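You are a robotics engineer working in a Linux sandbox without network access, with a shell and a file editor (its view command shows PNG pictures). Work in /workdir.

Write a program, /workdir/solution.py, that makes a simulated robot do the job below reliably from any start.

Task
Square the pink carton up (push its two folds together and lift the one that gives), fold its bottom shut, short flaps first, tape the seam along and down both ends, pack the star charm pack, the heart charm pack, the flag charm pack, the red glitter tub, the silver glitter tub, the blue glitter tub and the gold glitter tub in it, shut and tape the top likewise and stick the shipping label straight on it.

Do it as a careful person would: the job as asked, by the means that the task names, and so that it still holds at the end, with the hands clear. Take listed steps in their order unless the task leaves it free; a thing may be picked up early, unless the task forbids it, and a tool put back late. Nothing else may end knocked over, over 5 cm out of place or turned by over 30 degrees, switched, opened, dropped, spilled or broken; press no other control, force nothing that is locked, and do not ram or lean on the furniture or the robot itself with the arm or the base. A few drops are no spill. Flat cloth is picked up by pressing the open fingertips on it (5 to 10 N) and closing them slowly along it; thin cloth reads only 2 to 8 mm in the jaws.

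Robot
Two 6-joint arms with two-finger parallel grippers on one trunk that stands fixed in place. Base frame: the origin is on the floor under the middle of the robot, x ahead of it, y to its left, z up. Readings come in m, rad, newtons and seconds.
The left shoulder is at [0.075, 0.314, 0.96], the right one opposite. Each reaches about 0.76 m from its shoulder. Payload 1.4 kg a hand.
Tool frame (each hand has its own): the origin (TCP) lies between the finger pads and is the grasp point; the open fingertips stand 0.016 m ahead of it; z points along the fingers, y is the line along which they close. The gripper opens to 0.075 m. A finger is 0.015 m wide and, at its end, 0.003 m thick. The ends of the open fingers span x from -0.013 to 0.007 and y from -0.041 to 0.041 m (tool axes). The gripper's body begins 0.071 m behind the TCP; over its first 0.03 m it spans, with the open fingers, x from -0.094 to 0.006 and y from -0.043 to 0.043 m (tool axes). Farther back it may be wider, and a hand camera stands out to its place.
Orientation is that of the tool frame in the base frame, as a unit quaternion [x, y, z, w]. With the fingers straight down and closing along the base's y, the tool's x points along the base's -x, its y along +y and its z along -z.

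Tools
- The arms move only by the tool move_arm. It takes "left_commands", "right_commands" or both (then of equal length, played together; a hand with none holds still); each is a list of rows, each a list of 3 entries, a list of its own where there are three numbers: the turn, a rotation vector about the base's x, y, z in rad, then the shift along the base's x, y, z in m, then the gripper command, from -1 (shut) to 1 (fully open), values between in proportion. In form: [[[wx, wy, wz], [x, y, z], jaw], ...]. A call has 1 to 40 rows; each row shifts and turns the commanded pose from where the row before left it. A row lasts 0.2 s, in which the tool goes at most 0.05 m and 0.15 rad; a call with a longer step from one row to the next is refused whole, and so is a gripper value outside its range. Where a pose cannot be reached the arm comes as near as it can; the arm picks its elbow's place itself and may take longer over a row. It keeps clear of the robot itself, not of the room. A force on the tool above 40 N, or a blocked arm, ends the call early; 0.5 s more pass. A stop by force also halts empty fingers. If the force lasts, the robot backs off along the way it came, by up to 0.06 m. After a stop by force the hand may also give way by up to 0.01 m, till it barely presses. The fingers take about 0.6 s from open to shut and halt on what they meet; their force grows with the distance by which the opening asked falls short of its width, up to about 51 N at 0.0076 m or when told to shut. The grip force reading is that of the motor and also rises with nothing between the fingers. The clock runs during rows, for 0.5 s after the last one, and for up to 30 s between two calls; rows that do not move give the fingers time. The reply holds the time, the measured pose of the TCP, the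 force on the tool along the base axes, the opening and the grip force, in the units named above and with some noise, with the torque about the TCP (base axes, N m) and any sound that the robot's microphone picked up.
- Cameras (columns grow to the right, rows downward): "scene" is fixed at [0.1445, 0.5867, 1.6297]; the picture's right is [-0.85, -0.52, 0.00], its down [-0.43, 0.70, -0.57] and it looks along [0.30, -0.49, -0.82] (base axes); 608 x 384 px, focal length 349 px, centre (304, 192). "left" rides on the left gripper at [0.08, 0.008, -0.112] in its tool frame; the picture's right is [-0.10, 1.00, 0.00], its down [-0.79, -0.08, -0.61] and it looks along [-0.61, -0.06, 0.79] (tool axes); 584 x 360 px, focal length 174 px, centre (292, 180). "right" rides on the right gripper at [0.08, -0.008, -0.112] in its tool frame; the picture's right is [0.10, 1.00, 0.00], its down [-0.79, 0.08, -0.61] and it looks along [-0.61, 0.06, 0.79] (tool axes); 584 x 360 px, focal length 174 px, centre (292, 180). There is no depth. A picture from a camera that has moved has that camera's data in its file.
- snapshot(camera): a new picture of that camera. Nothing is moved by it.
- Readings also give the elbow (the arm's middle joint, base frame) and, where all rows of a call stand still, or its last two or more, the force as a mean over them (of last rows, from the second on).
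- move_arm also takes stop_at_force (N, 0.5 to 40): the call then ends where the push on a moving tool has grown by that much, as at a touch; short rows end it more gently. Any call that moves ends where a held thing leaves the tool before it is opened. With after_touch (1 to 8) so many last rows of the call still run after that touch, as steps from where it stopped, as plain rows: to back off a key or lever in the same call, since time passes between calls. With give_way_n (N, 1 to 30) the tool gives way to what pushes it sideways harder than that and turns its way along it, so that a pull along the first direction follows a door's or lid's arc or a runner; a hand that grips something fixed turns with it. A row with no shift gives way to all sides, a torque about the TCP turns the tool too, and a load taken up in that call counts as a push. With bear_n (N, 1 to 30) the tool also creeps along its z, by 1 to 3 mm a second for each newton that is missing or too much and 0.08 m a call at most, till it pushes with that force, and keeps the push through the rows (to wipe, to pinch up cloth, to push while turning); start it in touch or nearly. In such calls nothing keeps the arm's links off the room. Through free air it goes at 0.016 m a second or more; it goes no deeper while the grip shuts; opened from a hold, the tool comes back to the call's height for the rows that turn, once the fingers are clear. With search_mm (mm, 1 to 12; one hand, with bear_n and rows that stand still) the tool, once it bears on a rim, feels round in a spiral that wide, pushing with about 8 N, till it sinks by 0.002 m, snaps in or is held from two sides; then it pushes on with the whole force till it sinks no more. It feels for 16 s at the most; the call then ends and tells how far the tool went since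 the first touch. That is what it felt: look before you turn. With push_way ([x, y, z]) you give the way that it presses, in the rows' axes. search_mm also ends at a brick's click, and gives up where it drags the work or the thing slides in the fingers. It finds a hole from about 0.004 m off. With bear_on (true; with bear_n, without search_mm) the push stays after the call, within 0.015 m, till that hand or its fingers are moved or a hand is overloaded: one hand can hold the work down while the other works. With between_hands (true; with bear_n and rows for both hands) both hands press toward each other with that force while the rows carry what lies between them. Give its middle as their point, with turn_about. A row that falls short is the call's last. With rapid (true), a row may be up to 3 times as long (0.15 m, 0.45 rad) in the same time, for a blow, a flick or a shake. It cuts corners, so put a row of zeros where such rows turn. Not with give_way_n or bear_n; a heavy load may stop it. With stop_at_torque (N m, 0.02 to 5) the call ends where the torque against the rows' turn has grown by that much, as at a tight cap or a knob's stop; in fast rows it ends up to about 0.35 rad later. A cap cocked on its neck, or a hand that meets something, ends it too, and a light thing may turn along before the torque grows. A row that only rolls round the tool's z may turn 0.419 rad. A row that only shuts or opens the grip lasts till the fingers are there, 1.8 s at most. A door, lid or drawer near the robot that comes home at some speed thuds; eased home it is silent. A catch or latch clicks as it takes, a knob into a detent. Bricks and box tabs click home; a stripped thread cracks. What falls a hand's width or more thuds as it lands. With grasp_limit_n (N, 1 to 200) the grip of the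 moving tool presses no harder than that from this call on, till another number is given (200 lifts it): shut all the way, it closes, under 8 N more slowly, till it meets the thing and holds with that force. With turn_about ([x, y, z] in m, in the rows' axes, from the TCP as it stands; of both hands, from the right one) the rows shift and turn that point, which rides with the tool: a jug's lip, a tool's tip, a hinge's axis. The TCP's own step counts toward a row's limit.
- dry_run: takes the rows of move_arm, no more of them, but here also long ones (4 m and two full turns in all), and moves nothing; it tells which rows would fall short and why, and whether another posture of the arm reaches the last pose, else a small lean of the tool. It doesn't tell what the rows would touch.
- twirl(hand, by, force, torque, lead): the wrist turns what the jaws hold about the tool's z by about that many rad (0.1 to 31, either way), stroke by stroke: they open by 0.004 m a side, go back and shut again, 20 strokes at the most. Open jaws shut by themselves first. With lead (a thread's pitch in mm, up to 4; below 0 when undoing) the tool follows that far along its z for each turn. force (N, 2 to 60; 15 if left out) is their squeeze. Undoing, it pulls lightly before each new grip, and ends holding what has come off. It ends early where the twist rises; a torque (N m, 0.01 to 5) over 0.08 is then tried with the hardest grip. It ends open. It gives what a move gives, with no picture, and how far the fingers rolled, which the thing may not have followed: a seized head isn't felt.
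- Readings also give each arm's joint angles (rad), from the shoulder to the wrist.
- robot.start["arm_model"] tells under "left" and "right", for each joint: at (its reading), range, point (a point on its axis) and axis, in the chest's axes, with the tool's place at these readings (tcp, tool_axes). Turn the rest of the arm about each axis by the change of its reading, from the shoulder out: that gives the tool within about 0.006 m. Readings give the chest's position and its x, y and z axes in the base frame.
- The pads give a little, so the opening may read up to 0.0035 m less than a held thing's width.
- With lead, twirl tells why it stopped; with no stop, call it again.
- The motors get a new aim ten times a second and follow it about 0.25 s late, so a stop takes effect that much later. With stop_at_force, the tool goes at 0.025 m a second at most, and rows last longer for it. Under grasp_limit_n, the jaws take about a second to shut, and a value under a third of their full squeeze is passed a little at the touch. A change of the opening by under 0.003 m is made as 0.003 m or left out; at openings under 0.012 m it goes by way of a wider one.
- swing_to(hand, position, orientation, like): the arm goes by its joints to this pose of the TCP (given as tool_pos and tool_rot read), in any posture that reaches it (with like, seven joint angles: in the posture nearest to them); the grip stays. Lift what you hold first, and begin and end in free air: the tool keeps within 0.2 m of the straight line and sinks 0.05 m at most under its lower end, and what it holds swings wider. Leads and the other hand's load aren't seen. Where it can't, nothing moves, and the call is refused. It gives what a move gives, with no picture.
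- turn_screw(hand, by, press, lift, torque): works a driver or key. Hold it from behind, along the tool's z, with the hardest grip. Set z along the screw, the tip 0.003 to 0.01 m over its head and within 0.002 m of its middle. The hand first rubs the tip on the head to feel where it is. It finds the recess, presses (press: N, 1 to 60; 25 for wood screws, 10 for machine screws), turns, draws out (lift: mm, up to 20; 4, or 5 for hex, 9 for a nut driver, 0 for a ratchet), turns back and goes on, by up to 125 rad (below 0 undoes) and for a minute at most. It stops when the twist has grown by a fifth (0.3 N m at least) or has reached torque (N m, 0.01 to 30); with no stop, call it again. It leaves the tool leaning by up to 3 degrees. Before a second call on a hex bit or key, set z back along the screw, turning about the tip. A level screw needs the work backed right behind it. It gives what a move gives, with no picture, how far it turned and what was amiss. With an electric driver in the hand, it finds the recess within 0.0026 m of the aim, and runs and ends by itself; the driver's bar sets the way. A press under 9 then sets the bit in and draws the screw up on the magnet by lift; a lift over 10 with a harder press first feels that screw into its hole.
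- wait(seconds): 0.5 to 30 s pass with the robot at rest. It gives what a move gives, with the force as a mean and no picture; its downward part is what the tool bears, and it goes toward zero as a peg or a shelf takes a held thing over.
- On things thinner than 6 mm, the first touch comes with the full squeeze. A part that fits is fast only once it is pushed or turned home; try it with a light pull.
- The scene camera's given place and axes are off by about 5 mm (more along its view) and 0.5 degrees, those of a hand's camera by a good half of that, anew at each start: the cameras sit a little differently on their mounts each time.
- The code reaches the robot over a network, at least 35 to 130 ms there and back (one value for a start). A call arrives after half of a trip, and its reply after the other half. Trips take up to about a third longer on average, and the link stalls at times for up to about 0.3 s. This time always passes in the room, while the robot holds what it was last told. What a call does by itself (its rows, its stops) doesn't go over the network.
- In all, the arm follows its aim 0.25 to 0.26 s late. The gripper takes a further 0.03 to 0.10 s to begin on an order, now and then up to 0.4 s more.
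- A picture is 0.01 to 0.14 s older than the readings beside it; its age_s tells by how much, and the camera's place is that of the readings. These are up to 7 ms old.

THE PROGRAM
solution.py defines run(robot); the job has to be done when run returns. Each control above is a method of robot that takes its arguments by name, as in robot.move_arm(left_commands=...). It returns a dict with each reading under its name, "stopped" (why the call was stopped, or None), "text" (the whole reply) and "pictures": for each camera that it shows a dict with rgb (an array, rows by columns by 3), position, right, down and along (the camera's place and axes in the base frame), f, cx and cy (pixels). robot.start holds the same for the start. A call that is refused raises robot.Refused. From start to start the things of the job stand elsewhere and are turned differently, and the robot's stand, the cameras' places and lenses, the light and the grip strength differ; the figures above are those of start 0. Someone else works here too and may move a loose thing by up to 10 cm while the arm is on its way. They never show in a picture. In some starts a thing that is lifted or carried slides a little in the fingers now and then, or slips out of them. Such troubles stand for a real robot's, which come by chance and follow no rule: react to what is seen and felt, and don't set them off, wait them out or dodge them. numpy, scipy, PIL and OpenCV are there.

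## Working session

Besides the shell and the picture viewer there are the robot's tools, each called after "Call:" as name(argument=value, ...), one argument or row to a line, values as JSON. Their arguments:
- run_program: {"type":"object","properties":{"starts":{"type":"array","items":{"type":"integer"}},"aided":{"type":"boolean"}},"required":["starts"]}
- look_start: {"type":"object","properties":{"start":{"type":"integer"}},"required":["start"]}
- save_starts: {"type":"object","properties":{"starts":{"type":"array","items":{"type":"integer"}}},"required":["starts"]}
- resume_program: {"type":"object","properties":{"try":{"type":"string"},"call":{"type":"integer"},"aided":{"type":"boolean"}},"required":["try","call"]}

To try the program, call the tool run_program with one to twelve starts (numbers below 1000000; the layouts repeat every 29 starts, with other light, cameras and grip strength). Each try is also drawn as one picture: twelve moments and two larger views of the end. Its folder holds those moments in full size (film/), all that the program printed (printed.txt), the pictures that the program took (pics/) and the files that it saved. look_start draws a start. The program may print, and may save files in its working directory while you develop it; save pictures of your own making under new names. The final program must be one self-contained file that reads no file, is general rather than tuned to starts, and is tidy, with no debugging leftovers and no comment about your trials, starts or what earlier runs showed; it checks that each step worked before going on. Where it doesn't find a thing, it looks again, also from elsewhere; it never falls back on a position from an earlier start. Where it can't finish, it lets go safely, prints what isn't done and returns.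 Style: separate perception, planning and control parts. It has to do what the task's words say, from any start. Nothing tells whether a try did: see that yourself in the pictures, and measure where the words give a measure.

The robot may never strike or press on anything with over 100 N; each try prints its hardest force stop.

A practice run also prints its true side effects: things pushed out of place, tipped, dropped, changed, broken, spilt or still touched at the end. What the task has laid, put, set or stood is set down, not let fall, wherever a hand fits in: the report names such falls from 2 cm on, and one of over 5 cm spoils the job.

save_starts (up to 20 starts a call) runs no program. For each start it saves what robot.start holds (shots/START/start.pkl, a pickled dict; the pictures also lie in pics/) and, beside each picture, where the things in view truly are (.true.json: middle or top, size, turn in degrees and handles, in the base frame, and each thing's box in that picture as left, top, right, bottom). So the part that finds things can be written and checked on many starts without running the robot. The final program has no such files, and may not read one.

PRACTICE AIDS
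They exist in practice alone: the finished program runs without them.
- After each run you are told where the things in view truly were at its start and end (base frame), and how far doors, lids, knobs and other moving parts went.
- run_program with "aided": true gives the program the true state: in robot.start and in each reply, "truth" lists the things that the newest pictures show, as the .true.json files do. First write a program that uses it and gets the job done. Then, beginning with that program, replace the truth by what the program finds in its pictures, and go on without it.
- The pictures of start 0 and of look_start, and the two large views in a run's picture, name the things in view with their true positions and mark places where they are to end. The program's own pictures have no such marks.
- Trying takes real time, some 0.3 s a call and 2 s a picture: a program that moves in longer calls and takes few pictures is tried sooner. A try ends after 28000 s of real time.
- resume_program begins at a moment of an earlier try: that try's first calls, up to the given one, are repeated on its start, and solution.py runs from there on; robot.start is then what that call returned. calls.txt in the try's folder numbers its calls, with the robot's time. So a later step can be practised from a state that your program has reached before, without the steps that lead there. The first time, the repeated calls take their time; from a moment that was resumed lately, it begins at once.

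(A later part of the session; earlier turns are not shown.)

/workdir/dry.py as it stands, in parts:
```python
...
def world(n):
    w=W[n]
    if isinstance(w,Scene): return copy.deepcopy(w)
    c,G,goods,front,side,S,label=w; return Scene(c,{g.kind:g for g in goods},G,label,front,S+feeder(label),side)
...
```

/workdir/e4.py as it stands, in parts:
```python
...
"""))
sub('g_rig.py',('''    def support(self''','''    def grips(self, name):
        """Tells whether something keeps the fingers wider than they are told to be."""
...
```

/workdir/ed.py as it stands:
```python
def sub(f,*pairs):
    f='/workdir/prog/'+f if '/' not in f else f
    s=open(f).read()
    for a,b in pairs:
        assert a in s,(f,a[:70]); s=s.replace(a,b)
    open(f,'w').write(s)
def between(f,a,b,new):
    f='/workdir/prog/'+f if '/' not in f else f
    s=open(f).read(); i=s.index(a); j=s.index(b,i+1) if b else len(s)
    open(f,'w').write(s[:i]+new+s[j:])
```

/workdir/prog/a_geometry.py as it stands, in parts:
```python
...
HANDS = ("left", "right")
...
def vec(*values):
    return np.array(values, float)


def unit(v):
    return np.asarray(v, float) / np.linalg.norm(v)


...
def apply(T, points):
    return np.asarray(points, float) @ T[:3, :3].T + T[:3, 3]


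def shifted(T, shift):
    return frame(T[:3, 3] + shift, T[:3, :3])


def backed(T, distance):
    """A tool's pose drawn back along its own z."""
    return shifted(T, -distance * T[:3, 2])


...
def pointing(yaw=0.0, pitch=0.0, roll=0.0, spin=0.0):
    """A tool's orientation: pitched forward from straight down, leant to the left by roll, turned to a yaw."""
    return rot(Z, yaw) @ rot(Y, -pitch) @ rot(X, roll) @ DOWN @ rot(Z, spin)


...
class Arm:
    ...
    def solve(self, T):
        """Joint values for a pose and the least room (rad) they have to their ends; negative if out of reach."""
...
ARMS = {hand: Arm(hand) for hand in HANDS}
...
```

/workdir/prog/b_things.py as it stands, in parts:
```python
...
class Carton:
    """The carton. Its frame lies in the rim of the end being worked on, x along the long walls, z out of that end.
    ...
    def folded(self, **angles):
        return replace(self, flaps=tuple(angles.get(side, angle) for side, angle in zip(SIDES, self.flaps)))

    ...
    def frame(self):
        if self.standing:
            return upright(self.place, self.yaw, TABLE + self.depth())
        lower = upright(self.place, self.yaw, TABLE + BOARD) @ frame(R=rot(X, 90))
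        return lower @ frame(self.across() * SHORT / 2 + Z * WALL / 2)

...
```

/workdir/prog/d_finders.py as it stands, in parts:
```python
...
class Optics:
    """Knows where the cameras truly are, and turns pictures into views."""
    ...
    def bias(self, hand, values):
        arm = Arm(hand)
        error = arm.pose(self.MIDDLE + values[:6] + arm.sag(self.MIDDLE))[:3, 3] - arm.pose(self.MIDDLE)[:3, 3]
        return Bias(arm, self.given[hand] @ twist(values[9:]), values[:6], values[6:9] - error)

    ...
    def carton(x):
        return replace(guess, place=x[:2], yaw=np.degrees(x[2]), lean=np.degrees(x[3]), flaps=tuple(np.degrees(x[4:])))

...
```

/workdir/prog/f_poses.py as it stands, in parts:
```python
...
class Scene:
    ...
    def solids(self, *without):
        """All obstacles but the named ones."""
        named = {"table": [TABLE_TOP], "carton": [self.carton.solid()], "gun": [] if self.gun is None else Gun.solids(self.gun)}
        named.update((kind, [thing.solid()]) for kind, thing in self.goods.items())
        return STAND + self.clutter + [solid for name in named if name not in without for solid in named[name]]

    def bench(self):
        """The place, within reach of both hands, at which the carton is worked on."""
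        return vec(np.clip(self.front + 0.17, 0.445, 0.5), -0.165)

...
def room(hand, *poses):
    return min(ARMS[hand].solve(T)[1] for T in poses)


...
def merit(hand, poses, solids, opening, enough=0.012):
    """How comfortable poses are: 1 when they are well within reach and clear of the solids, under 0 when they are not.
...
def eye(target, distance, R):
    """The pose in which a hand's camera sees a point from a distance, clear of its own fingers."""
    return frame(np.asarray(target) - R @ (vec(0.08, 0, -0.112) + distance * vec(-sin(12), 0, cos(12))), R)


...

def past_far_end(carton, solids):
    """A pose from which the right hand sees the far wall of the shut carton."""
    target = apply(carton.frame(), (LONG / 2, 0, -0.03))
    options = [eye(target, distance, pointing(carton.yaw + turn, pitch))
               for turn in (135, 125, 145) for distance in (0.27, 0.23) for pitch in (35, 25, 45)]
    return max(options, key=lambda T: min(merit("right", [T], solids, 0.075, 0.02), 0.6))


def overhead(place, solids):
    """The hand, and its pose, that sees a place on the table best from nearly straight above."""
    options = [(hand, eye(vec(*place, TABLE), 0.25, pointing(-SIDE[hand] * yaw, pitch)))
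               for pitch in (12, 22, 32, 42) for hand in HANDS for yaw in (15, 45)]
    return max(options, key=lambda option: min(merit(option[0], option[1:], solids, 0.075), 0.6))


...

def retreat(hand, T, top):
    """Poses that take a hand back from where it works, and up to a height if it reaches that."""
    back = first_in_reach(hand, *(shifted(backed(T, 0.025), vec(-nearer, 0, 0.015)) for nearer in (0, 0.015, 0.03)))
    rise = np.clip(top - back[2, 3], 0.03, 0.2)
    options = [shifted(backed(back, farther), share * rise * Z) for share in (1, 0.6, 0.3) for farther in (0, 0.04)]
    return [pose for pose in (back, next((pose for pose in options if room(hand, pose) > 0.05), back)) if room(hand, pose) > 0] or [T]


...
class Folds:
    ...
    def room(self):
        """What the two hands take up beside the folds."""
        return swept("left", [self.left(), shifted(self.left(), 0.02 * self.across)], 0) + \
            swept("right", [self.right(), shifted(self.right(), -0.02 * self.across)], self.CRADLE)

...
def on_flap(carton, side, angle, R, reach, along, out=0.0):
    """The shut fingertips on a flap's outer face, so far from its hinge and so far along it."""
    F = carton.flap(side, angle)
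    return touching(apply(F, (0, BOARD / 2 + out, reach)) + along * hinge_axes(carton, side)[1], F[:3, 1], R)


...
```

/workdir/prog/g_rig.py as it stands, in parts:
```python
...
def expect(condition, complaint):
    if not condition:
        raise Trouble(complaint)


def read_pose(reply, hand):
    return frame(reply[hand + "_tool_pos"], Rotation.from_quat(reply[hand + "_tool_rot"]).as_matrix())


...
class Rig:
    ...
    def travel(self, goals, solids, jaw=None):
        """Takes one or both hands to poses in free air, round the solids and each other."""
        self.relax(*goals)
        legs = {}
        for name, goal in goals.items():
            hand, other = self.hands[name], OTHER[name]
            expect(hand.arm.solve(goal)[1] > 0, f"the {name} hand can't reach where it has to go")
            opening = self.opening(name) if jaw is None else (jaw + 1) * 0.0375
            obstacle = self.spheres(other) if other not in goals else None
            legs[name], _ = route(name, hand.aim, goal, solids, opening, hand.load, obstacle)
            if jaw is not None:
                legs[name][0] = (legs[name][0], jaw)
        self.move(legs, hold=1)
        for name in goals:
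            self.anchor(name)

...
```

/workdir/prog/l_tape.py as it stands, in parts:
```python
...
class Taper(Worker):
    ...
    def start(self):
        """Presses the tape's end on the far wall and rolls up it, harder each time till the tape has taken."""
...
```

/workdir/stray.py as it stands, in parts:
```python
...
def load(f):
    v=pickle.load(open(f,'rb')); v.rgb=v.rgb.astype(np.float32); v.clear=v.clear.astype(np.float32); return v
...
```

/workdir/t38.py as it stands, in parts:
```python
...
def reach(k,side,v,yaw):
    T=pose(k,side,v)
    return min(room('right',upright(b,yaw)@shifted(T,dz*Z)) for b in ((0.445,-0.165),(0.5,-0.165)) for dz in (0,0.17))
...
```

```bash
cd /workdir; cat prog/j_folds.py; sed -n '/^def standing_grip/,/^class Seam/p' prog/f_poses.py; cat dry_more.py
```

```text
from i_carry import *

# ---------------------------------------------------------------------------------------------------------------------
# Control: squaring the carton up, standing it and folding its flaps
# ---------------------------------------------------------------------------------------------------------------------


class Folder(Worker):
    """Works on the open carton. Short flaps are folded while it stands ACROSS the table, long ones at a SLANT."""

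    def slide(self, goal):
        """Draws the flat carton over the table under the fingertips of both hands."""
        rig, carton = self.rig, self.scene.carton
        self.go({hand: sliding(carton, hand, 0.06) for hand in HANDS}, SHUT)
        rig.track({hand: sliding(carton, hand, 0.012) for hand in HANDS}, speed=0.1)
        rig.move({hand: (sliding(carton, hand), -5 * Z) for hand in HANDS}, speed=0.04)
        self.scene.becoming = (goal,)
        for share in (0.3, 0.65, 1.0):
            rig.track({hand: (sliding(partway(carton, goal, share), hand), -5 * Z) for hand in HANDS}, speed=0.06)
        rig.relax()
        rig.move({hand: sliding(goal, hand, 0.05) for hand in HANDS}, speed=0.1)
        self.eyes.carton(goal, lean=0)

    def squeeze(self, folds, left):
        """Pushes the flat carton's right fold till the left one is felt to meet the planted left fingers; returns their pose."""
        rig, across = self.rig, folds.across
        right = shifted(rig.aim("right"), (rig.lag("right")[2] + 0.003) * Z + 0.022 * across)
        rig.move({"left": (left, -8 * Z), "right": [shifted(right, 0.002 * Z - 0.02 * across), right]}, speed=0.05)
        for _ in range(4):
            rig.move({"left": (left, -8 * (across + Z)), "right": (right, 8 * across)}, speed=0.05, hold=1)
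            ahead = rig.lag("right") @ across
            if ahead < 0.004:
                break
            right = shifted(right, (ahead + 0.003) * across)
        left = rig.pose("left")
        folds.feel(rig.pose("right"))
        expect(abs(folds.hinge[0] + LONG / 2) < 0.036, "the fingers missed the carton's folds")
        rig.move({"left": (left, -20 * across - 10 * Z), "right": folds.lifting(2)}, speed=0.05)
        return left

    def square(self):
        if abs(self.scene.carton.lean) < 20:
            return
        if self.scene.carton.lean > 80 and apart(goal := squaring_place(self.scene), self.scene.carton):
            self.slide(goal)
        rig, carton = self.rig, self.scene.carton
        self.scene.becoming = tuple(replace(carton, lean=lean) for lean in (6.0, 35.0, 62.0))
        folds = Folds(carton)
        left, right = folds.left(), folds.right()
        angles = [angle for angle in (7, 12, 20, 30, 45, 60, 75, 90, 100) if angle > 90 - carton.lean]
        flat = carton.lean > 80
        ready = shifted(right, HOVER) if flat else folds.lifting(90 - carton.lean, 0.05)[0]
        rig.move({"left": SHUT, "right": jaw_for(Folds.CRADLE)})
        self.go({"left": shifted(left, HOVER), "right": ready})
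        self.eyes.check_unmoved(*HANDS)
        down = {"left": left, "right": right} if flat else {"left": left}
        rig.track({hand: shifted(T, 0.022 * Z) for hand, T in down.items()}, speed=0.12)
        rig.move({hand: shifted(T, 0.01 * Z) for hand, T in down.items()}, speed=0.04)
        expect(rig.touch_down(down, 0.024), "the fingers don't meet the table")
        left, inward = rig.pose("left"), -folds.across
        if flat:
            left = self.squeeze(folds, left)
        for first in range(0, len(angles), 2):
            lifts = [folds.lifting(angle) for angle in angles[first:first + 2]]
            rig.move({"left": [(left, -(push @ inward) * inward - 8 * Z) for _, push in lifts], "right": lifts}, speed=0.1)
        rig.move({"right": folds.lifting(108)})
        rig.relax("left")
        rig.move({"left": [shifted(left, 0.012 * (Z - inward)), shifted(left, 0.08 * (Z - inward))]})
        rig.move({"right": [folds.lifting(angle) for angle in (120, 129, 135)]}, speed=0.1)
        rig.move({"right": [folds.lifting(120), folds.lifting(100)[0], shifted(folds.lifting(85)[0], 0.035 * (Z + inward))]}, speed=0.15)
        expect(abs(self.eyes.carton(replace(carton, lean=6.0), lean=15).lean) < 20, "the carton did not stay square")

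    def stand(self):
        """Stands the lying carton up by a flap of the end that faces the robot."""
        rig, lying = self.rig, self.scene.carton
        if lying.standing:
            return
        before, around, bent = upper_flap_grip(lying)
        self.go({"left": REST["left"], "right": before}, OPEN)
        self.eyes.check_unmoved("right")
        rig.track({"right": around}, speed=0.1)
        rig.move({"right": [(blend(around, bent, 0.5), 0.0), (bent, SHUT)]}, speed=0.04)
        self.grip("right", SHUT, 0.0005, 0.008, "the carton's flap")
        rig.relax("right")
        goal = self.scene.stood(lying)
        self.scene.becoming = goal, replace(goal, place=lying.place), replace(lying, place=goal.place)
        raised, over, down = shifted(bent, 0.1 * Z), standing_grip(goal, 17, 0.03, 0.055), standing_grip(goal, 15, 0, 0.005)
        rig.move({"right": raised}, speed=0.12)
        rig.track({"right": [frame((raised[:3, 3] + over[:3, 3]) / 2 + [-0.03, 0, 0.04], pointing(0, 30, -10)), over]})
        rig.move({"right": down}, speed=0.04, hold=1)
        self.let_go("right", 0.0, backed(down, 0.04))
        self.eyes.carton(goal, lean=12, loose=SIDES)

    def draw_back(self):
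        """Draws the standing carton back to where it was stood, by the flap at the right hand's side."""
        rig, carton = self.rig, self.scene.carton
        stood = self.scene.stood(carton)
        goal = replace(carton, place=stood.place, yaw=stood.yaw)

        def pose(share, rise):
            return standing_grip(partway(carton, goal, share), -carton.angle("right"), 0, rise)

        self.go({"left": REST["left"], "right": backed(pose(0, 0.005), 0.055)}, 0.0)
        rig.track({"right": pose(0, 0.005)}, speed=0.1)
        self.grip("right", SHUT, 0.0005, 0.008, "the long flap")
        self.scene.becoming = (goal,)
        for share in (0.3, 0.65, 1, 1):
            rig.track({"right": pose(share, 0.008)}, speed=0.07, turn=0.4)
        self.let_go("right", 0.0, backed(pose(1, 0.005), 0.055))
        self.eyes.carton(goal, loose=goal.loose())

    def ramp_down(self, side):
        """Starts a short flap off, bearing on it so steeply that the open carton neither slides nor folds flat."""
        rig, carton = self.rig, self.scene.carton
        start = max(0.0, carton.angle(side))
        ready = shifted(ramping(carton, side, start), 0.012 * Z + 0.004 * hinge_axes(carton, side)[0])
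        self.go({"right": shifted(ready, 0.015 * Z)}, SHUT)
        rig.track({"right": ready})
        for angle in (12, 24, 35, 44, 52):
            rig.move({"right": (ramping(carton, side, max(angle, start)), -4 * Z)})
            rig.correct("right", gain=0.5)
        rig.relax("right")
        rig.move({"right": [ramping(carton, side, 35, 0.002), shifted(ramping(carton, side, 20, 0.006), 0.03 * Z)]}, speed=0.12)
        self.eyes.carton(carton.folded(**{side: 28.0}), loose=(side,))

    def fold_short_flaps(self):
        """Bends both short flaps far inward at once, so that they stay nearly shut."""
        rig, carton = self.rig, self.scene.carton
        if not carton.floored and min(carton.angle("near"), carton.angle("far")) < 18:
            for side in ("far", "near"):
                self.go({"left": REST["left"]})
                self.ramp_down(side)
            carton = self.scene.carton
        starts = dict(zip(HANDS, (carton.angle("near"), carton.angle("far"))))
        self.scene.becoming = (carton.folded(near=65, far=65),)
        self.go({hand: overbending(carton, hand, starts[hand], 0.035) for hand in HANDS}, SHUT)
        rig.track({hand: overbending(carton, hand, starts[hand], 0.012) for hand in HANDS})
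        for angle in (-15, 0, 15, 30, 45, 60, 75, 90, 105, 120, 132, 140)[:-1 if carton.floored else None]:
            if angle > min(starts.values()):
                rig.track({hand: overbending(carton, hand, max(angle, starts[hand] + 5)) for hand in HANDS})
        rig.relax()
        rig.move({hand: [overbending(carton, hand, *at) for at in ((115, 0.002), (80, 0.006), (50, 0.02), (20, 0.03))] for hand in HANDS},
                 speed=0.12)
        carton = self.eyes.carton(carton.folded(near=66, far=66), loose=SIDES)
        expect(min(carton.angle("near"), carton.angle("far")) > 52, "a short flap sprang back")

    def tuck(self, grip):
        """Bends the gripped left flap in over the short ones while the right hand holds these down."""
        rig, carton = self.rig, self.scene.carton
        start = carton.angle("near")
        rig.track({"right": between_flaps(carton, start, 0.01)}, speed=0.12)
        for angle in (75, 88, 100, 100):
            rig.track({"right": (between_flaps(carton, max(angle, start)), -0.22 * max(angle - start, 0) * Z)}, speed=0.05)
        expect(rig.lag("right")[2] < 0.008, "the short flaps don't go down")
        for angle in (15, 30, 45):
            rig.track({"left": (grip.pose(carton, max(angle, carton.angle("left"))), -0.05 * angle * Z)})
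        rig.relax("right")
        rig.move({"right": [between_flaps(carton, 100, 0.03), between_flaps(carton, 100, 0.14)]}, speed=0.15)
        self.go({"right": vantage("right", carton, self.scene.solids())})
        for angle in (58, 70):
            rig.track({"left": (grip.pose(carton, angle), -0.08 * angle * Z)})
        rig.relax("left")
        rig.move({"left": grip.pose(carton, 38)})

    def start_long_flap(self):
        """Gets the left flap in over the short ones, which it then holds by itself, and draws the carton to its slant by it."""
        if not FlapGrip(self.scene.carton).within_reach:
            self.draw_back()
        rig, carton = self.rig, self.scene.carton
        goal = replace(carton, place=self.scene.bench() - [0, 0.012], yaw=SLANT - 3).folded(left=32, near=86, far=86)
        start, grip = carton.angle("left"), FlapGrip(carton)
        tucked = carton.loose() == HANDS and start > 22
        if tucked and abs(carton.yaw - goal.yaw) < 9:
            return
        right = vantage("right", carton, self.scene.solids()) if tucked else between_flaps(carton, 100, 0.14)
        self.go({"left": grip.pose(carton, start, 0.06)}, 0.2)
        self.go({"right": right}, OPEN)
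        self.eyes.check_unmoved(*HANDS)
        rig.track({"left": grip.pose(carton, start)}, speed=0.1)
        rig.move({"left": grip.pose(carton, start)})
        self.grip("left", SHUT, 0.0005, 0.008, "the long flap")
        self.scene.becoming = replace(carton, flaps=goal.flaps), goal
        if not tucked:
            self.tuck(grip)
        for share in (0, 0.3, 0.65, 1, 1):
            rig.track({"left": shifted(grip.pose(partway(carton, goal, share), 38), 0.003 * Z)}, speed=0.07, turn=0.4)
        self.let_go("left", -0.3, grip.pose(goal, 38, 0.06))
        carton = self.eyes.carton(goal, loose=HANDS)
        expect(carton.angle("left") > 22, "the long flap did not go in over the short ones")
        expect(abs(carton.yaw - goal.yaw) < 9, "the carton did not turn")

    def fold_long_flaps(self):
        """Presses both long flaps shut at once, from opposite sides; they then stay half shut."""
        rig, carton = self.rig, self.scene.carton
        starts = {side: carton.angle(side) - 3 for side in HANDS}
        self.scene.becoming = (carton.folded(left=42, right=42),)
        self.go({side: shifted(pressing(carton, side, starts[side], 0.035), 0.02 * Z) for side in HANDS}, SHUT)
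        rig.track({side: pressing(carton, side, starts[side], 0.012) for side in HANDS})
        for angles in ((38, -3), (48, 6), (60, 9), (74, 9), (86, 9), (93, 9)):
            rig.track({side: (pressing(carton, side, max(angle, starts[side])), flap_push(carton, side, angle, starts[side]))
                       for side, angle in zip(HANDS, angles)})
        for angle in (24, 40, 56, 70, 82, 93):
            push = flap_push(carton, "right", angle, starts["right"])
            rig.move({"left": (pressing(carton, "left", 93), -10 * Z - 0.6 * push * [1, 1, 0]),
                      "right": (pressing(carton, "right", max(angle, starts["right"])), push)})
            rig.correct("right")
        rig.relax()
        rig.move({side: [pressing(carton, side, *at) for at in ((70, 0.003), (48, 0.012), (35, 0.035))] for side in HANDS}, speed=0.1)
        carton = self.eyes.carton(carton.folded(left=42, right=42, near=88, far=88), loose=HANDS)
        expect(min(carton.angle("left"), carton.angle("right")) > 34, "a long flap sprang back")

    def hold_shut(self):
        """Shuts both long flaps with the left fingers, which stay on them."""
        rig, carton = self.rig, self.scene.carton
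        start = min(carton.angle("left"), carton.angle("right"), 80)
        self.go({"left": astride(carton, start, 0.04)[0]}, OPEN)
        rig.track({"left": astride(carton, start, 0.008)[0]}, speed=0.1)
        for angle in (55, 68, 80, 91):
            pose, opening = astride(carton, angle)
            rig.track({"left": (pose, jaw_for(opening), -11 * ramp(angle, start, 90) * Z)}, speed=0.05)
        self.scene.carton, self.scene.becoming = carton.folded(left=90, right=90, near=90, far=90), (carton,)
def standing_grip(carton, flare, inward, rise):
    """The hand on that same flap, now the standing carton's right one."""
    hinge = carton.frame() @ frame((0, inward - SHORT / 2 - BOARD / 2, 0.003 + rise))
    return hinge @ frame(R=rot(Z, -90) @ rot(Y, 90 + flare)) @ FLAP_GRIP


def partway(carton, goal, s):
    return replace(carton, place=carton.place + s * (goal.place - carton.place), yaw=carton.yaw + s * (goal.yaw - carton.yaw))


def apart(carton, other):
    return np.linalg.norm(carton.place - other.place) > 0.01 or abs(carton.yaw - other.yaw) > 3


def squaring_place(scene):
    """The flat carton, slid as little as gives the hands room at its folds and at its near flap."""
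    usual = replace(scene.carton, place=vec(max(0.43, scene.front + 0.15), -0.2), yaw=-90.0)
    for share, margin in ((0, 0.0), (0.5, 0.015), (0.75, 0.015)):
        carton = partway(scene.carton, usual, share)
        left = spheres_at("left", Folds(carton).left(), 0)
        right = np.vstack([spheres_at("right", T, 0.075) for T in upper_flap_grip(replace(carton, lean=6.0))])
        if min(clearance(left, STAND + scene.clutter), clearance(right, STAND) - 0.02) > margin:
            return carton
    return usual


def sliding(carton, hand, height=0.0):
    """A hand's shut fingertips on the flat carton, toward its own side."""
    def pose(pitch, height):
        point = apply(upright(carton.place, carton.yaw + 90), (-0.015, 0.145 * SIDE[hand] - SHORT / 2, 2 * BOARD + height))
        return touching(point, Z, pointing(-40 * SIDE[hand], pitch))

    return pose(least_pitch(hand, lambda pitch: pose(pitch, 0.06), 20 if hand == "left" else 5), height)


def hinge_axes(carton, side):
    """A wall's outward normal, and the direction along it that leads away from the robot."""
    F = carton.flap(side, 0)
    return F[:3, 1], F[:3, 0] * np.sign(F[0, 0])


def on_flap(carton, side, angle, R, reach, along, out=0.0):
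    """The shut fingertips on a flap's outer face, so far from its hinge and so far along it."""
    F = carton.flap(side, angle)
    return touching(apply(F, (0, BOARD / 2 + out, reach)) + along * hinge_axes(carton, side)[1], F[:3, 1], R)


def ramping(carton, side, angle, out=0.0):
    """The sloping flank of the right hand's shut fingers on the edge of a short flap: it bears down on it steeply."""
    normal, along = hinge_axes(carton, side)
    R = axes(-Z + 0.36 * (along + normal), x=normal - 0.25 * along * (side == "near"))
    F, flank = carton.flap(side, angle), R @ vec(-sin(43), 0, -cos(43))
    up = flank / np.linalg.norm(flank - (flank @ along) * along) if flank @ F[:3, 1] < 0 else F[:3, 2]
    lift = BOARD / 2 + out + max(0, -0.015 * R[:, 0] @ F[:3, 1])
    return fingertip(apply(F, (0, lift, FLAP - 0.001)) - 0.011 * up, R, (-0.008, 0))


def overbending(carton, hand, angle, out=0.0):
    """A hand's shut fingertips on the short flap at its own side; the hand leans further where it has far to reach."""
    side, lean, forward, offset = ("near", 0.65, 0.53, 0.025) if hand == "left" else ("far", 0.47, 0.32, 0.01)
    normal, along = hinge_axes(carton, side)
    skew = 0.3 if hand == "left" else 0.55 * ramp(angle, 85, 10) * max(carton.floored, ramp(carton.yaw, -88, -80))
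    for ease in np.arange(0, 0.5, 0.02):
        R = axes(-Z - (lean + ease * ramp(angle, 130, 70)) * normal + (forward + ease) * along, x=normal - skew * along)
        T = on_flap(carton, side, angle, R, 0.065, offset, out)
        if room(hand, T) > 0.25:
            break
    return T


def between_flaps(carton, angle, height=0.0):
    """The open right hand, leaning so that one fingertip lies on the near short flap, the other's flank on the far one's edge."""
    F = carton.frame()
    point = apply(carton.flap("near", angle), (0, BOARD / 2, 0.055)) - 0.032 * F[:3, 1] + height * Z
    return fingertip(point, F[:3, :3] @ rot(Y, 27) @ axes(vec(0, sin(22), -cos(22)), x=-Y), (0.007, 0.0375))


class FlapGrip:
    """The left hand gripping the long flap at its side by the near end; the hand lies flatter where it has far to reach."""

    def __init__(self, carton):
        self.lean = least_pitch("left", lambda lean: self.pose(carton, carton.angle("left"), 0.06, lean), 66, 0.28)
        self.within_reach = room("left", self.pose(carton, carton.angle("left"), 0.06)) > 0.2

    def pose(self, carton, angle, off=0.0, lean=None):
        F, along, lean = carton.flap("left", angle), carton.frame()[:3, 0], lean or self.lean
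        return frame(apply(F, (0.05 + off) * Z) - (0.088 + 0.3 * off) * along, axes(sin(lean) * along - cos(lean) * F[:3, 2], x=-along))


def flap_push(carton, side, angle, rest):
    """The force that holds a long flap at an angle against the spring of its crease."""
    return -carton.flap(side, angle)[:3, 1] * np.clip(0.17 * (angle - rest), 0, 0.06 * max(angle, 0) + 1.2)


def least_pitch(hand, pose, lowest, enough=0.22):
    """The least pitch, from the lowest on, at which a hand has room in pose(pitch)."""
    return next((pitch for pitch in np.arange(lowest, lowest + 24, 1.5) if room(hand, pose(pitch)) > enough), lowest + 24)


def pressing(carton, side, angle, out=0.0):
    """A hand's shut fingertips on the long flap at its own side."""
    def pose(pitch):
        R = pointing(carton.yaw - 25, pitch) if side == "left" else pointing(carton.yaw + 15, pitch, np.interp(angle, [0, 90], [42, 35]))
        return on_flap(carton, side, angle, R, np.interp(angle, [40, 90], [0.063, 0.055]), -0.02, out)

    return pose(least_pitch(side, pose, np.interp(angle, [35, 90], [52, 40]) if side == "left" else 20))


def astride(carton, angle, height=0.0):
    """The left hand's pose and opening when its fingertips bear on both long flaps near their near ends."""
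    span = SHORT + BOARD * (1 + cos(angle))
    opening = min(0.075, span - 2 * 0.057 * sin(angle))
    reach = min(FLAP, (span - opening) / 2 / sin(angle))

    def pose(pitch):
        return carton.frame() @ fingertip((-0.075, 0, reach * cos(angle) + BOARD / 2 + height), pointing(-8, pitch), (0.007, 0))

    return pose(least_pitch("left", pose, 37)), opening


def crossing(carton):
    """The left hand's way from the flaps' near ends to beside the seam, round the hand that holds the gun."""
    start, end, R = astride(carton, 90)[0], steadying(carton, 0.025), carton.frame()[:3, :3]
    return [shifted(start, R @ vec(-0.01, 0.005, 0.012)), shifted(blend(start, end, 0.5), R @ vec(-0.015, 0.02, 0.007)), end]


def steadying(carton, height=0.0):
    """The left hand's shut fingertips on the shut end, beside the tape's way."""
    def pose(pitch):
        return carton.frame() @ touching(vec(-0.025, 0.055, BOARD / 2 + height), Z, pointing(-43, pitch, 0, -47))

    return pose(least_pitch("left", pose, 47))


class Seam:
if os.environ.get('TRACE'):
    _shift=Porter.shift
    def shift(self,kind,wanted,keep_out,fits=lambda t:1.0,nested=False):
        a=self.scene.goods[kind].place.copy(); r=_shift(self,kind,wanted,keep_out,fits,nested); t=self.scene.goods[kind]
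        print('    shift',kind.name,a,'->',t.place,'want',wanted,'fits %.2f'%fits(t)); return r
    Porter.shift=shift
    _rel=best_release
    def rel(hand,thing,grasp,places,solids,fits):
        r=_rel(hand,thing,grasp,places,solids,fits)
        if r[0] is None:
            held=inv(upright(thing.place,thing.yaw))@grasp
            print('     none',thing.kind.name,hand,len(places),'yaw',bearing(grasp[:,2]),'pitch',np.degrees(np.arccos(-grasp[2,2])),[round(comfort(hand,thing,upright(p,thing.yaw)@held,solids),1) for p in places[::8]])
        return r
    import i_carry; i_carry.best_release=rel
```

```bash
cd /workdir; sed -n 95,223p prog/a_geometry.py; cat > t3.py <<'E'
import sys,pickle; sys.path.insert(0,'/workdir/prog')
from z_job import *
np.set_printoptions(precision=2,suppress=True,linewidth=200)
st=pickle.load(open('shots/1/start.pkl','rb'))
op=Optics(st['pictures'],{h:read_pose(st,h) for h in HANDS})
for o4 in (-4.6,0,4.6):
    for h in HANDS:
        b=op.bias(h,np.r_[Optics.OFFSETS+[0,0,0,np.radians(o4),0,0],np.zeros(9)]); ARMS[h].base=b.arm.base+b.shift
    print(o4,b.shift*1e3)
    for x,y in ((0.5,-0.177),(0.485,-0.177),(0.5,-0.165)):
        c=Carton(vec(x,y),SLANT-3).folded(left=32,near=86,far=86)
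        def pose(pitch,yaw,angle,out): return on_flap(c,'left',angle,pointing(c.yaw+yaw,pitch),0.063,-0.02,out)
        for yaw in (-25,-10):
            print(' ',x,y,yaw,np.array([room('left',shifted(pose(p,yaw,29,0.035),0.02*Z)) for p in range(46,90,6)]),np.array([room('left',pose(p,yaw,38,0)) for p in range(46,90,6)]))
E
python3 t3.py
```

```text
    """The orientation with its z exactly and its x or y as nearly as given."""
    z = unit(z)
    x = np.cross(y, z) if x is None else np.asarray(x, float)
    x = unit(x - np.dot(x, z) * z)
    return np.column_stack([x, np.cross(z, x), z])


def pointing(yaw=0.0, pitch=0.0, roll=0.0, spin=0.0):
    """A tool's orientation: pitched forward from straight down, leant to the left by roll, turned to a yaw."""
    return rot(Z, yaw) @ rot(Y, -pitch) @ rot(X, roll) @ DOWN @ rot(Z, spin)


def blend(A, B, s):
    return frame(A[:3, 3] + s * (B[:3, 3] - A[:3, 3]), matrix(s * rotvec(B[:3, :3] @ A[:3, :3].T)) @ A[:3, :3])


def gap(A, B):
    """Distance and angle (rad) between two poses."""
    return np.linalg.norm(B[:3, 3] - A[:3, 3]), np.linalg.norm(rotvec(B[:3, :3] @ A[:3, :3].T))


def block(low, high):
    return np.array(list(itertools.product(*zip(low, high))), float)


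def drum(centre, radius, low, high, corners=24):
    around = np.linspace(0, 360, corners, endpoint=False)
    return np.array([(centre[0] + radius * cos(a), centre[1] + radius * sin(a), z) for z in (low, high) for a in around])


class Arm:
    """Closed-form kinematics of one arm; joint values as the robot reads them, without the fixed third."""

    LOW = vec(-2.583, -1.536, 0.035, -1.536, 0.035, -2.059)
    HIGH = vec(3.019, 2.059, 3.054, 1.536, 3.107, 2.059)
    UPPER, FORE, FORE_TILT = 0.264, np.hypot(0.245, 0.06), np.arctan2(0.06, 0.245)
    WRIST, TCP = 0.074, vec(0.044, 0.0, 0.1663)
    STIFFNESS = vec(320, 320, 320, 16, 14, 10.5)
    FLEX = vec(0, 0, 0, 0.009, 0.011, 0.018)
    EFFORT = vec(7, 7, 7, 2.2, 1.8, 0.8)
    AHEAD = np.array([[0.0, 0, 1], [0, 1, 0], [-1, 0, 0]])

    def __init__(self, hand):
        self.sign = -SIDE[hand]
        self.base = vec(0.06, 0.3 * SIDE[hand], 0.96)

    def links(self, q):
        """Shoulder, elbow, wrist pitch and wrist centre points, and the tool's pose."""
        R = matrix(Z * self.sign * q[0])
        shoulder = self.base + R @ (0.02 * X)
        R = R @ matrix(Y * q[1])
        elbow = shoulder + R @ (self.UPPER * Z)
        R = R @ matrix(Y * (q[2] - np.pi / 2))
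        pitch = elbow + R @ vec(0.245, 0, 0.06)
        R = R @ matrix(Y * q[3])
        centre = pitch + R @ (self.WRIST * X)
        R = R @ matrix(Z * self.sign * (np.pi / 2 - q[4])) @ matrix(X * self.sign * q[5]) @ self.AHEAD
        return shoulder, elbow, pitch, centre, frame(centre + R @ self.TCP, R)

    def pose(self, q):
        return self.links(q)[-1]

    def outreach(self, q):
        """How far the wrist is in front of the first joint's axis, over which that joint would have to spin round."""
        return (self.links(q)[3] - self.base) @ vec(np.cos(q[0]), np.sin(self.sign * q[0]), 0)

    def jacobian(self, q):
        shoulder, elbow, pitch, centre, T = self.links(q)
        level = vec(-np.sin(self.sign * q[0]), np.cos(q[0]), 0)
        wrist = np.cross(level, unit(centre - pitch))
        pivots = np.array([self.base, shoulder, elbow, pitch, centre, centre])
        turns = np.array([self.sign * Z, level, level, level, self.sign * wrist, self.sign * T[:3, 2]])
        return np.hstack([np.cross(turns, T[:3, 3] - pivots), turns]).T

    def torques(self, q, point, force):
        """The joint torques of a force at a point of the tool."""
        return self.jacobian(q).T @ np.r_[force, np.cross(self.pose(q)[:3, :3] @ point, force)]

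    def sag(self, q):
        """How far the wrist bends under the hand's own weight, unseen by the motors."""
        return self.FLEX * self.torques(q, vec(-0.03, 0, -0.09), -9.5 * Z)

    def solve(self, T):
        """Joint values for a pose and the least room (rad) they have to their ends; negative if out of reach."""
        R = T[:3, :3]
        w = T[:3, 3] - R @ self.TCP - self.base
        heading = np.arctan2(w[1], w[0])
        M = matrix(-heading * Z) @ R @ self.AHEAD.T
        pitch = np.arctan2(-M[2, 0], M[0, 0])
        yaw = np.arcsin(min(1.0, max(-1.0, M[1, 0])))
        roll = np.arctan2(-M[1, 2], M[1, 1])
        if pitch < -np.pi / 2:
            pitch += 2 * np.pi
        r = np.hypot(w[0], w[1]) - 0.02 - self.WRIST * np.cos(pitch)
        h = w[2] + self.WRIST * np.sin(pitch)
        cosine = (r * r + h * h - self.UPPER ** 2 - self.FORE ** 2) / (2 * self.UPPER * self.FORE)
        bend = np.arccos(min(1.0, max(-1.0, cosine)))
        q2 = np.arctan2(r, h) - np.arctan2(self.FORE * np.sin(bend), self.UPPER + self.FORE * np.cos(bend))
        q3 = bend + self.FORE_TILT
        q = vec(self.sign * heading, q2, q3, pitch - q2 - q3 + np.pi / 2, np.pi / 2 - self.sign * yaw, self.sign * roll)
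        room = min((q - self.LOW).min(), (self.HIGH - q).min(), bend - 0.1)
        return q, (room if cosine < 1 else 0.9 - cosine)

    def displaced(self, T, change):
        """The pose that the tool has when the joints differ by this much from those that give T."""
        q = self.solve(T)[0]
        return self.pose(q + change) @ inv(self.pose(q)) @ T


# The arms as they are planned with: calibration moves their bases to where they truly are.
ARMS = {hand: Arm(hand) for hand in HANDS}


@dataclass
class Bias:
    """How the truth differs from an arm's readings: joint offsets, a shift, and the camera's place on the tool."""

    arm: Arm
    mount: np.ndarray
    offsets: np.ndarray
    shift: np.ndarray

    def true(self, read, change=0.0):
        q = self.arm.solve(read)[0]
        return shifted(self.arm.displaced(read, self.offsets + self.arm.sag(q) + change), self.shift)

    def read(self, true, change=0.0):
        T = shifted(true, -self.shift)
        return self.arm.displaced(T, change - self.offsets - self.arm.sag(self.arm.solve(T)[0]))
-4.6 [-16.66  -0.73   6.95]
  0.5 -0.177 -25 [-0.39 -0.19  0.33  0.64  0.84  0.89  0.87  0.85] [-0.19  0.34  0.65  0.86  1.    0.96  0.94  0.77]
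  0.5 -0.177 -10 [-0.27  0.17  0.59  0.83  1.01  1.15  1.07  0.85] [-0.    0.54  0.8   0.99  1.14  1.13  0.92  0.71]
  0.485 -0.177 -25 [-0.3  -0.1   0.5   0.75  0.94  0.91  0.88  0.86] [-0.11  0.51  0.76  0.95  1.01  0.98  0.96  0.73]
  0.485 -0.177 -10 [-0.18  0.39  0.7   0.92  1.09  1.22  1.04  0.82] [0.31 0.66 0.89 1.07 1.21 1.1  0.89 0.68]
  0.5 -0.165 -25 [-0.34 -0.15  0.41  0.69  0.88  0.87  0.84  0.83] [-0.14  0.44  0.71  0.91  0.98  0.94  0.92  0.75]
  0.5 -0.165 -10 [-0.22  0.31  0.65  0.88  1.05  1.19  1.05  0.84] [0.24 0.62 0.86 1.04 1.19 1.11 0.9  0.69]
0 [2.7  0.24 4.41]
  0.5 -0.177 -25 [-0.28  0.08  0.54  0.78  0.94  0.91  0.88  0.87] [0.07 0.54 0.79 0.97 1.01 0.98 0.96 0.73]
  0.5 -0.177 -10 [-0.16  0.43  0.73  0.94  1.11  1.24  1.04  0.82] [0.36 0.69 0.91 1.09 1.23 1.1  0.89 0.68]
  0.485 -0.177 -25 [-0.19  0.35  0.67  0.88  0.96  0.92  0.9   0.85] [0.34 0.66 0.88 1.06 1.03 1.   0.93 0.7 ]
  0.485 -0.177 -10 [0.08 0.57 0.82 1.02 1.18 1.23 1.01 0.8 ] [0.51 0.79 0.99 1.16 1.29 1.07 0.86 0.65]
  0.5 -0.165 -25 [-0.23  0.24  0.6   0.83  0.92  0.89  0.86  0.84] [0.26 0.61 0.84 1.02 1.   0.96 0.94 0.71]
  0.5 -0.165 -10 [-0.12  0.51  0.78  0.98  1.15  1.22  1.03  0.81] [0.47 0.76 0.97 1.14 1.27 1.09 0.87 0.66]
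4.6 [21.81  1.2   0.32]
  0.5 -0.177 -25 [-0.18  0.38  0.68  0.89  0.96  0.93  0.9   0.86] [0.37 0.68 0.9  1.07 1.03 1.01 0.93 0.7 ]
  0.5 -0.177 -10 [0.13 0.58 0.84 1.03 1.19 1.24 1.02 0.81] [0.53 0.8  1.   1.17 1.3  1.08 0.87 0.66]
  0.485 -0.177 -25 [0.02 0.53 0.79 0.98 0.98 0.94 0.92 0.83] [0.52 0.78 0.98 1.09 1.05 1.02 0.9  0.68]
  0.485 -0.177 -10 [0.36 0.69 0.92 1.1  1.26 1.22 1.   0.78] [0.64 0.88 1.08 1.24 1.27 1.06 0.85 0.63]
  0.5 -0.165 -25 [-0.13  0.46  0.73  0.94  0.94  0.91  0.88  0.85] [0.47 0.74 0.95 1.05 1.02 0.99 0.92 0.69]
  0.5 -0.165 -10 [0.29 0.65 0.89 1.08 1.23 1.23 1.01 0.79] [0.61 0.86 1.06 1.22 1.28 1.07 0.85 0.64]
```

```bash
cd /workdir; cat > t3.py <<'E'
import sys,pickle; sys.path.insert(0,'/workdir/prog')
from z_job import *
from dry import world,W
np.set_printoptions(precision=2,suppress=True,linewidth=200)
for n in (0,1,6,8,18):
    sc=world(n); c=sc.carton=Carton(sc.bench()-[0,0.012],SLANT-3,floored=True).folded(left=90,right=90,near=90,far=90)
    t=apply(c.frame(),(LONG/2,0,-0.03)); out=[]
    for yaw in range(30,110,10):
        for d in (0.2,0.24,0.28,0.32):
            for p in (15,25,35,45,55):
              for roll in (0,-20,-40):
                for off in (0,0.05,0.1):
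                    T=eye(t+off*c.frame()[:3,0],d,pointing(yaw,p,roll)); m=merit('right',[T],sc.solids('gun'),0.075,0.02)
                    cam=apply(T,(0.08,0,-0.112)); r=cam-t
                    if m>0.5: out.append((round(np.degrees(np.arcsin(unit(r)@c.frame()[:3,0]))),round(m,2),yaw,d,p,roll,off,round(r@c.frame()[:3,0],3)))
    print(n,sc.front,t,sorted(out)[::-1][:5])
E
python3 t3.py | sed 's/np.float64//g'
```

```text
0 0.28600000000000014 [ 0.54 -0.25  0.81] [(42, (1.0), 90, 0.2, 55, -20, 0.1, (0.17)), (42, (0.87), 100, 0.2, 35, -20, 0.1, (0.171)), (40, (1.0), 90, 0.2, 45, -20, 0.1, (0.16)), (40, (0.51), 100, 0.24, 35, -20, 0.1, (0.185)), (39, (0.62), 90, 0.24, 55, -20, 0.1, (0.184))]
1 0.3340000000000002 [ 0.58 -0.25  0.81] [(40, (0.8), 90, 0.2, 45, -20, 0.1, (0.16)), (38, (0.71), 100, 0.2, 25, -20, 0.1, (0.152)), (37, (1.0), 90, 0.2, 35, -20, 0.1, (0.146)), (37, (0.8), 100, 0.2, 45, -20, 0.05, (0.137)), (36, (1.0), 100, 0.2, 55, -40, 0.1, (0.141))]
6 0.23800000000000007 [ 0.53 -0.25  0.81] [(42, (0.98), 90, 0.2, 55, -20, 0.1, (0.17)), (42, (0.84), 100, 0.2, 35, -20, 0.1, (0.171)), (40, (0.99), 90, 0.2, 45, -20, 0.1, (0.16)), (40, (0.52), 100, 0.24, 35, -20, 0.1, (0.185)), (39, (0.74), 90, 0.24, 55, -20, 0.1, (0.184))]
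8 0.3740000000000002 [ 0.58 -0.25  0.81] [(40, (0.8), 90, 0.2, 45, -20, 0.1, (0.16)), (38, (0.71), 100, 0.2, 25, -20, 0.1, (0.152)), (37, (1.0), 90, 0.2, 35, -20, 0.1, (0.146)), (37, (0.8), 100, 0.2, 45, -20, 0.05, (0.137)), (36, (1.0), 100, 0.2, 55, -40, 0.1, (0.141))]
18 0.28600000000000014 [ 0.54 -0.25  0.81] [(42, (1.0), 90, 0.2, 55, -20, 0.1, (0.17)), (42, (0.87), 100, 0.2, 35, -20, 0.1, (0.171)), (40, (1.0), 90, 0.2, 45, -20, 0.1, (0.16)), (40, (0.51), 100, 0.24, 35, -20, 0.1, (0.185)), (39, (0.62), 90, 0.24, 55, -20, 0.1, (0.184))]
```

```bash
cd /workdir; python3 - <<'E'
from ed import *
between('f_poses.py','def past_far_end','def overhead','''def past_far_end(carton, solids):
    """A pose from which the right hand sees the far wall of the shut carton."""
    target = apply(carton.frame(), (LONG / 2 + 0.08, 0, -0.03))
    options = [eye(target, distance, pointing(yaw, pitch, -20)) for yaw in (90, 80, 70) for distance in (0.21, 0.25) for pitch in (35, 45, 25)]
    return max(options, key=lambda T: min(merit("right", [T], solids, 0.075, 0.02), 0.8))


''')
sub('f_poses.py',('def retreat(hand, T, top):','''def drawn_in(hand, T):
    """A pose in free air, brought a little nearer to the shoulder if it is at the very end of the arm's reach."""
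    inward = unit(ARMS[hand].base - backed(T, 0.2)[:3, 3])
    return next((pose for pose in (shifted(T, way * inward) for way in (0, 0.006, 0.012, 0.018)) if room(hand, pose) > 0.1), T)


def retreat(hand, T, top):'''),
('''def pressing(carton, side, angle, out=0.0):''','''def pressing(carton, side, angle, out=0.0, rise=0.0):'''),
('''        return on_flap(carton, side, angle, R, np.interp(angle, [40, 90], [0.063, 0.055]), -0.02, out)''',
'''        return shifted(on_flap(carton, side, angle, R, np.interp(angle, [40, 90], [0.063, 0.055]), -0.02, out), rise * Z)'''))
sub('j_folds.py',('shifted(pressing(carton, side, starts[side], 0.035), 0.02 * Z)','pressing(carton, side, starts[side], 0.035, 0.02)'))
sub('g_rig.py',('''            hand, other = self.hands[name], OTHER[name]
            expect(hand.arm.solve(goal)[1] > 0,''','''            hand, other, goal = self.hands[name], OTHER[name], drawn_in(name, goal)
            expect(room(name, goal) > 0,'''))
E
export OMP_NUM_THREADS=1 OPENBLAS_NUM_THREADS=1; (OFF4=-4.6 python3 dry.py 0 1 2 4 6 7 8 10 14 > /tmp/d1.txt 2>&1 &  OFF4=4.6 python3 dry.py 16 18 19 20 22 24 25 27 28 > /tmp/d2.txt 2>&1; wait); cat /tmp/d1.txt /tmp/d2.txt | grep -v -e '^$' -e 'flaps: arms [-0-9.]*@[a-z_:0-9]*$' | cut -c1-230
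```

```text
0
shfrsbg
t=956 cpu=33
   square the carton up: clutter 0.001@touch_down:191/l1
   tape the bottom: things -0.007@let_go:41
   tape the top: things -0.007@let_go:41, arms 0.011@lay_strip:124
   stick the label on: clutter -0.012@peel:31/l8
1
shfrsbg
t=1012 cpu=43
   square the carton up: room r 0.057@square:54
   tape the bottom: things -0.007@let_go:41
   tape the top: things -0.007@let_go:41
   stick the label on: clutter -0.013@peel:31/l8
2
shfrsbg
t=944 cpu=35
   make room: clutter 0.002@descend:27/l12
   tape the bottom: things -0.007@let_go:41, arms 0.011@lay_strip:124
   lay the carton on its side: clutter 0.003@close:21/l7
   pack 5 of the goods: clutter -0.007@descend:27/l10
   tape the top: things -0.007@let_go:41, arms 0.011@lay_strip:124
   stick the label on: clutter -0.012@peel:31/l8
4
shfrsbg
t=966 cpu=38
   tape the bottom: things -0.007@let_go:41, arms 0.011@lay_strip:124
   lay the carton on its side: clutter 0.003@close:21/l7
   pack 5 of the goods: carton 0.005@take:66/r15
   tape the top: things -0.007@let_go:41, arms 0.011@lay_strip:124
   stick the label on: clutter -0.012@peel:31/l8
6
shfrsbg
t=938 cpu=41
   square the carton up: things -0.011@square:65
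   tape the bottom: things -0.007@let_go:41, arms 0.011@lay_strip:124
   lay the carton on its side: clutter 0.003@close:21/l7
   tape the top: things -0.007@let_go:41, arms 0.011@lay_strip:124
   stick the label on: clutter -0.012@peel:31/l8
7
shfrsbg
t=935 cpu=44
   square the carton up: things -0.010@square:65, room r 0.082@square:54
   tape the bottom: things -0.007@let_go:41, arms 0.011@lay_strip:124
   lay the carton on its side: clutter 0.003@close:21/l7
   pack 1 of the goods: clutter -0.004@set_down:100/l7
   tape the top: things -0.007@let_go:41, arms 0.011@lay_strip:124
   stick the label on: clutter -0.012@peel:31/l8
8
shfrsbg
t=1042 cpu=72
   tape the bottom: things -0.007@let_go:41
   pack 1 of the goods: things -0.003@descend:31
   tape the top: things -0.007@let_go:41
   stick the label on: clutter -0.011@peel:31/l8
10
shfrsbg
t=955 cpu=47
   tape the bottom: things -0.007@let_go:41
   pack 6 of the goods: clutter 0.003@descend:27/l15
   tape the top: things -0.007@let_go:41
   stick the label on: clutter -0.012@peel:31/l8
14
shfrsbg
t=1093 cpu=44
   tape the bottom: things -0.007@let_go:41
   tape the top: things -0.007@let_go:41
   stick the label on: clutter -0.011@peel:31/l8
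16
shfrsbg
t=1019 cpu=38
   tape the bottom: things -0.007@let_go:41
   tape the top: things -0.007@let_go:41, arms 0.011@lay_strip:124
   stick the label on: clutter -0.012@peel:31/l8
18
shfrsbg
t=894 cpu=34
   square the carton up: things -0.008@square:65
   tape the bottom: things -0.007@let_go:41, arms 0.011@lay_strip:124
   tape the top: things -0.007@let_go:41, arms 0.011@lay_strip:124
   stick the label on: clutter -0.012@peel:31/l8
19
shfrsbg
t=957 cpu=43
   tape the bottom: things -0.007@let_go:41
   tape the top: things -0.007@let_go:41, arms 0.011@lay_strip:124
   stick the label on: clutter -0.011@peel:31/l8
20
shfrsbg
t=976 cpu=34
   tape the bottom: things -0.007@let_go:41
   tape the top: things -0.007@let_go:41, arms 0.011@lay_strip:124
   stick the label on: clutter -0.013@peel:31/l8
22
shfrsbg
t=966 cpu=53
   tape the bottom: things -0.007@let_go:41
   tape the top: things -0.007@let_go:41, arms 0.011@lay_strip:124
   stick the label on: clutter -0.012@peel:31/l8
24
shfrsbg
t=1004 cpu=50
   tape the bottom: things -0.007@let_go:41
   pack 2 of the goods: clutter 0.002@take:83/l7
   tape the top: things -0.007@let_go:41, arms 0.011@lay_strip:124
   stick the label on: clutter -0.012@peel:31/l8
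25
shfrsbg
t=948 cpu=39
   tape the bottom: things -0.007@let_go:41, arms 0.012@lay_strip:124
   lay the carton on its side: clutter 0.003@close:21/l7
   tape the top: clutter 0.004@put:252/r19, things -0.007@let_go:41, arms 0.011@lay_strip:124
   stick the label on: clutter -0.012@peel:31/l8
27
shfrsbg
t=945 cpu=39
   tape the bottom: things -0.007@let_go:41
   pack 4 of the goods: room l 0.097@descend:27, clutter 0.004@descend:31/l11
   tape the top: things -0.007@let_go:41, arms 0.011@lay_strip:124
   stick the label on: clutter -0.012@peel:31/l8
28
shfrsbg
t=956 cpu=39
   tape the bottom: things -0.007@let_go:41, arms 0.011@lay_strip:124
   tape the top: things -0.007@let_go:41, arms 0.011@lay_strip:124
   stick the label on: clutter -0.012@peel:31/l8
```

```bash
cd /workdir; export OMP_NUM_THREADS=1 OPENBLAS_NUM_THREADS=1; (OFF4=-4.6 python3 dry.py 16 18 20 22 24 28 > /tmp/d1.txt 2>&1 &  OFF4=-3 FAULT=0.006 python3 dry.py 1 8 19 25 27 > /tmp/d2.txt 2>&1; wait); cat /tmp/d1.txt /tmp/d2.txt | grep -v -e '^$' -e 'flaps: arms [-0-9.]*@[a-z_:0-9]*$' -e 'things -0.007@let_go' -e '@peel:31' | cut -c1-200; ls runs | tail -50 | tr '\n' ' '
```

```text
16
shfrsbg
t=1012 cpu=43
18
shfrsbg
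t=911 cpu=37
   square the carton up: things -0.010@square:65
20
sfrsbg
t=706 cpu=32
   TROUBLE pack 7 of the goods: the heart charm pack can't be reached ['pack:54', 'stow:59', 'take:65']
22
shfrsbg
t=986 cpu=61
24
shfrsbg
t=1060 cpu=66
   make room: clutter -0.008@descend:31/l7
   square the carton up: room r 0.069@square:54
   pack 1 of the goods: clutter 0.002@let_go:41/l12
   pack 2 of the goods: clutter -0.003@descend:31/l11
   pack 4 of the goods: clutter 0.000@take:83/l11
28
shfrsbg
t=1020 cpu=38
   square the carton up: things -0.005@squeeze:28, room r 0.099@square:54
   pack 3 of the goods: clutter -0.002@take:89/l7
   fault at ['cleared', 'start_long_flap', 'tuck', 'track']
Trying again: the arm was stopped: force.
1
shfrsbg
t=1037 cpu=43
   fault at ['cleared', 'stand', 'move', 'play']
Trying again: the arm was stopped: force.
   fault at ['put_back', 'carry_to', 'take', 'grip']
Trying again: the arm was stopped: force.
8
shfrsbg
t=1038 cpu=69
   square the carton up: room r 0.096@square:54
   pack 1 of the goods: clutter 0.003@let_go:41/l12
   pack 4 of the goods: clutter -0.003@descend:27/l10
   fault at ['make_room', 'make_room', 'clear', '<genexpr>']
Trying again: the arm was stopped: force.
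   fault at ['cleared', 'lay_down', 'drag', 'lead']
Trying again: the arm was stopped: force.
   fault at ['pack', '<genexpr>', 'bring', 'hand_over']
Trying again: the arm was stopped: force.
   fault at ['pack', 'stow', 'take', 'move']
Trying again: the arm was stopped: force.
   fault at ['pack', 'stow', 'take', 'go']
Trying again: the arm was stopped: force.
Traceback (most recent call last):
  File "/workdir/dry.py", line 85, in <module>
    try: job.persist(step) if FAULT else step()
         ~~~~~~~~~~~^^^^^^
  File "/workdir/prog/z_job.py", line 87, in persist
    return step()
  File "/workdir/prog/m_pack.py", line 54, in pack
    self.stow(kind or max(waiting, key=lambda kind: self.grasp(scene.goods[kind])[1]))
                      ~~~^^^^^^^^^^^^^^^^^^^^^^^^^^^^^^^^^^^^^^^^^^^^^^^^^^^^^^^^^^^^
ValueError: max() iterable argument is empty
044_start10 045_start10 046_start10 047_start10 048_start10 049_start10 050_start6 051_start6 052_start10 053_start10 054_start10 055_start10 056_start10 057_start10 058_start10 058_start14 058_start16 058_start18 058_start2 058_start22 058_start24 058_start25 058_start27 058_start28 058_start4 058_start7 059_start0 059_start1 059_start14 059_start18 059_start19 059_start20 059_start22 059_start24 059_start28 059_start6 059_start7 059_start8 060_start1 060_start11 060_start12 060_start18 060_start2 060_start24 060_start28 060_start3 060_start4 060_start5 060_start6 060_start9 
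```

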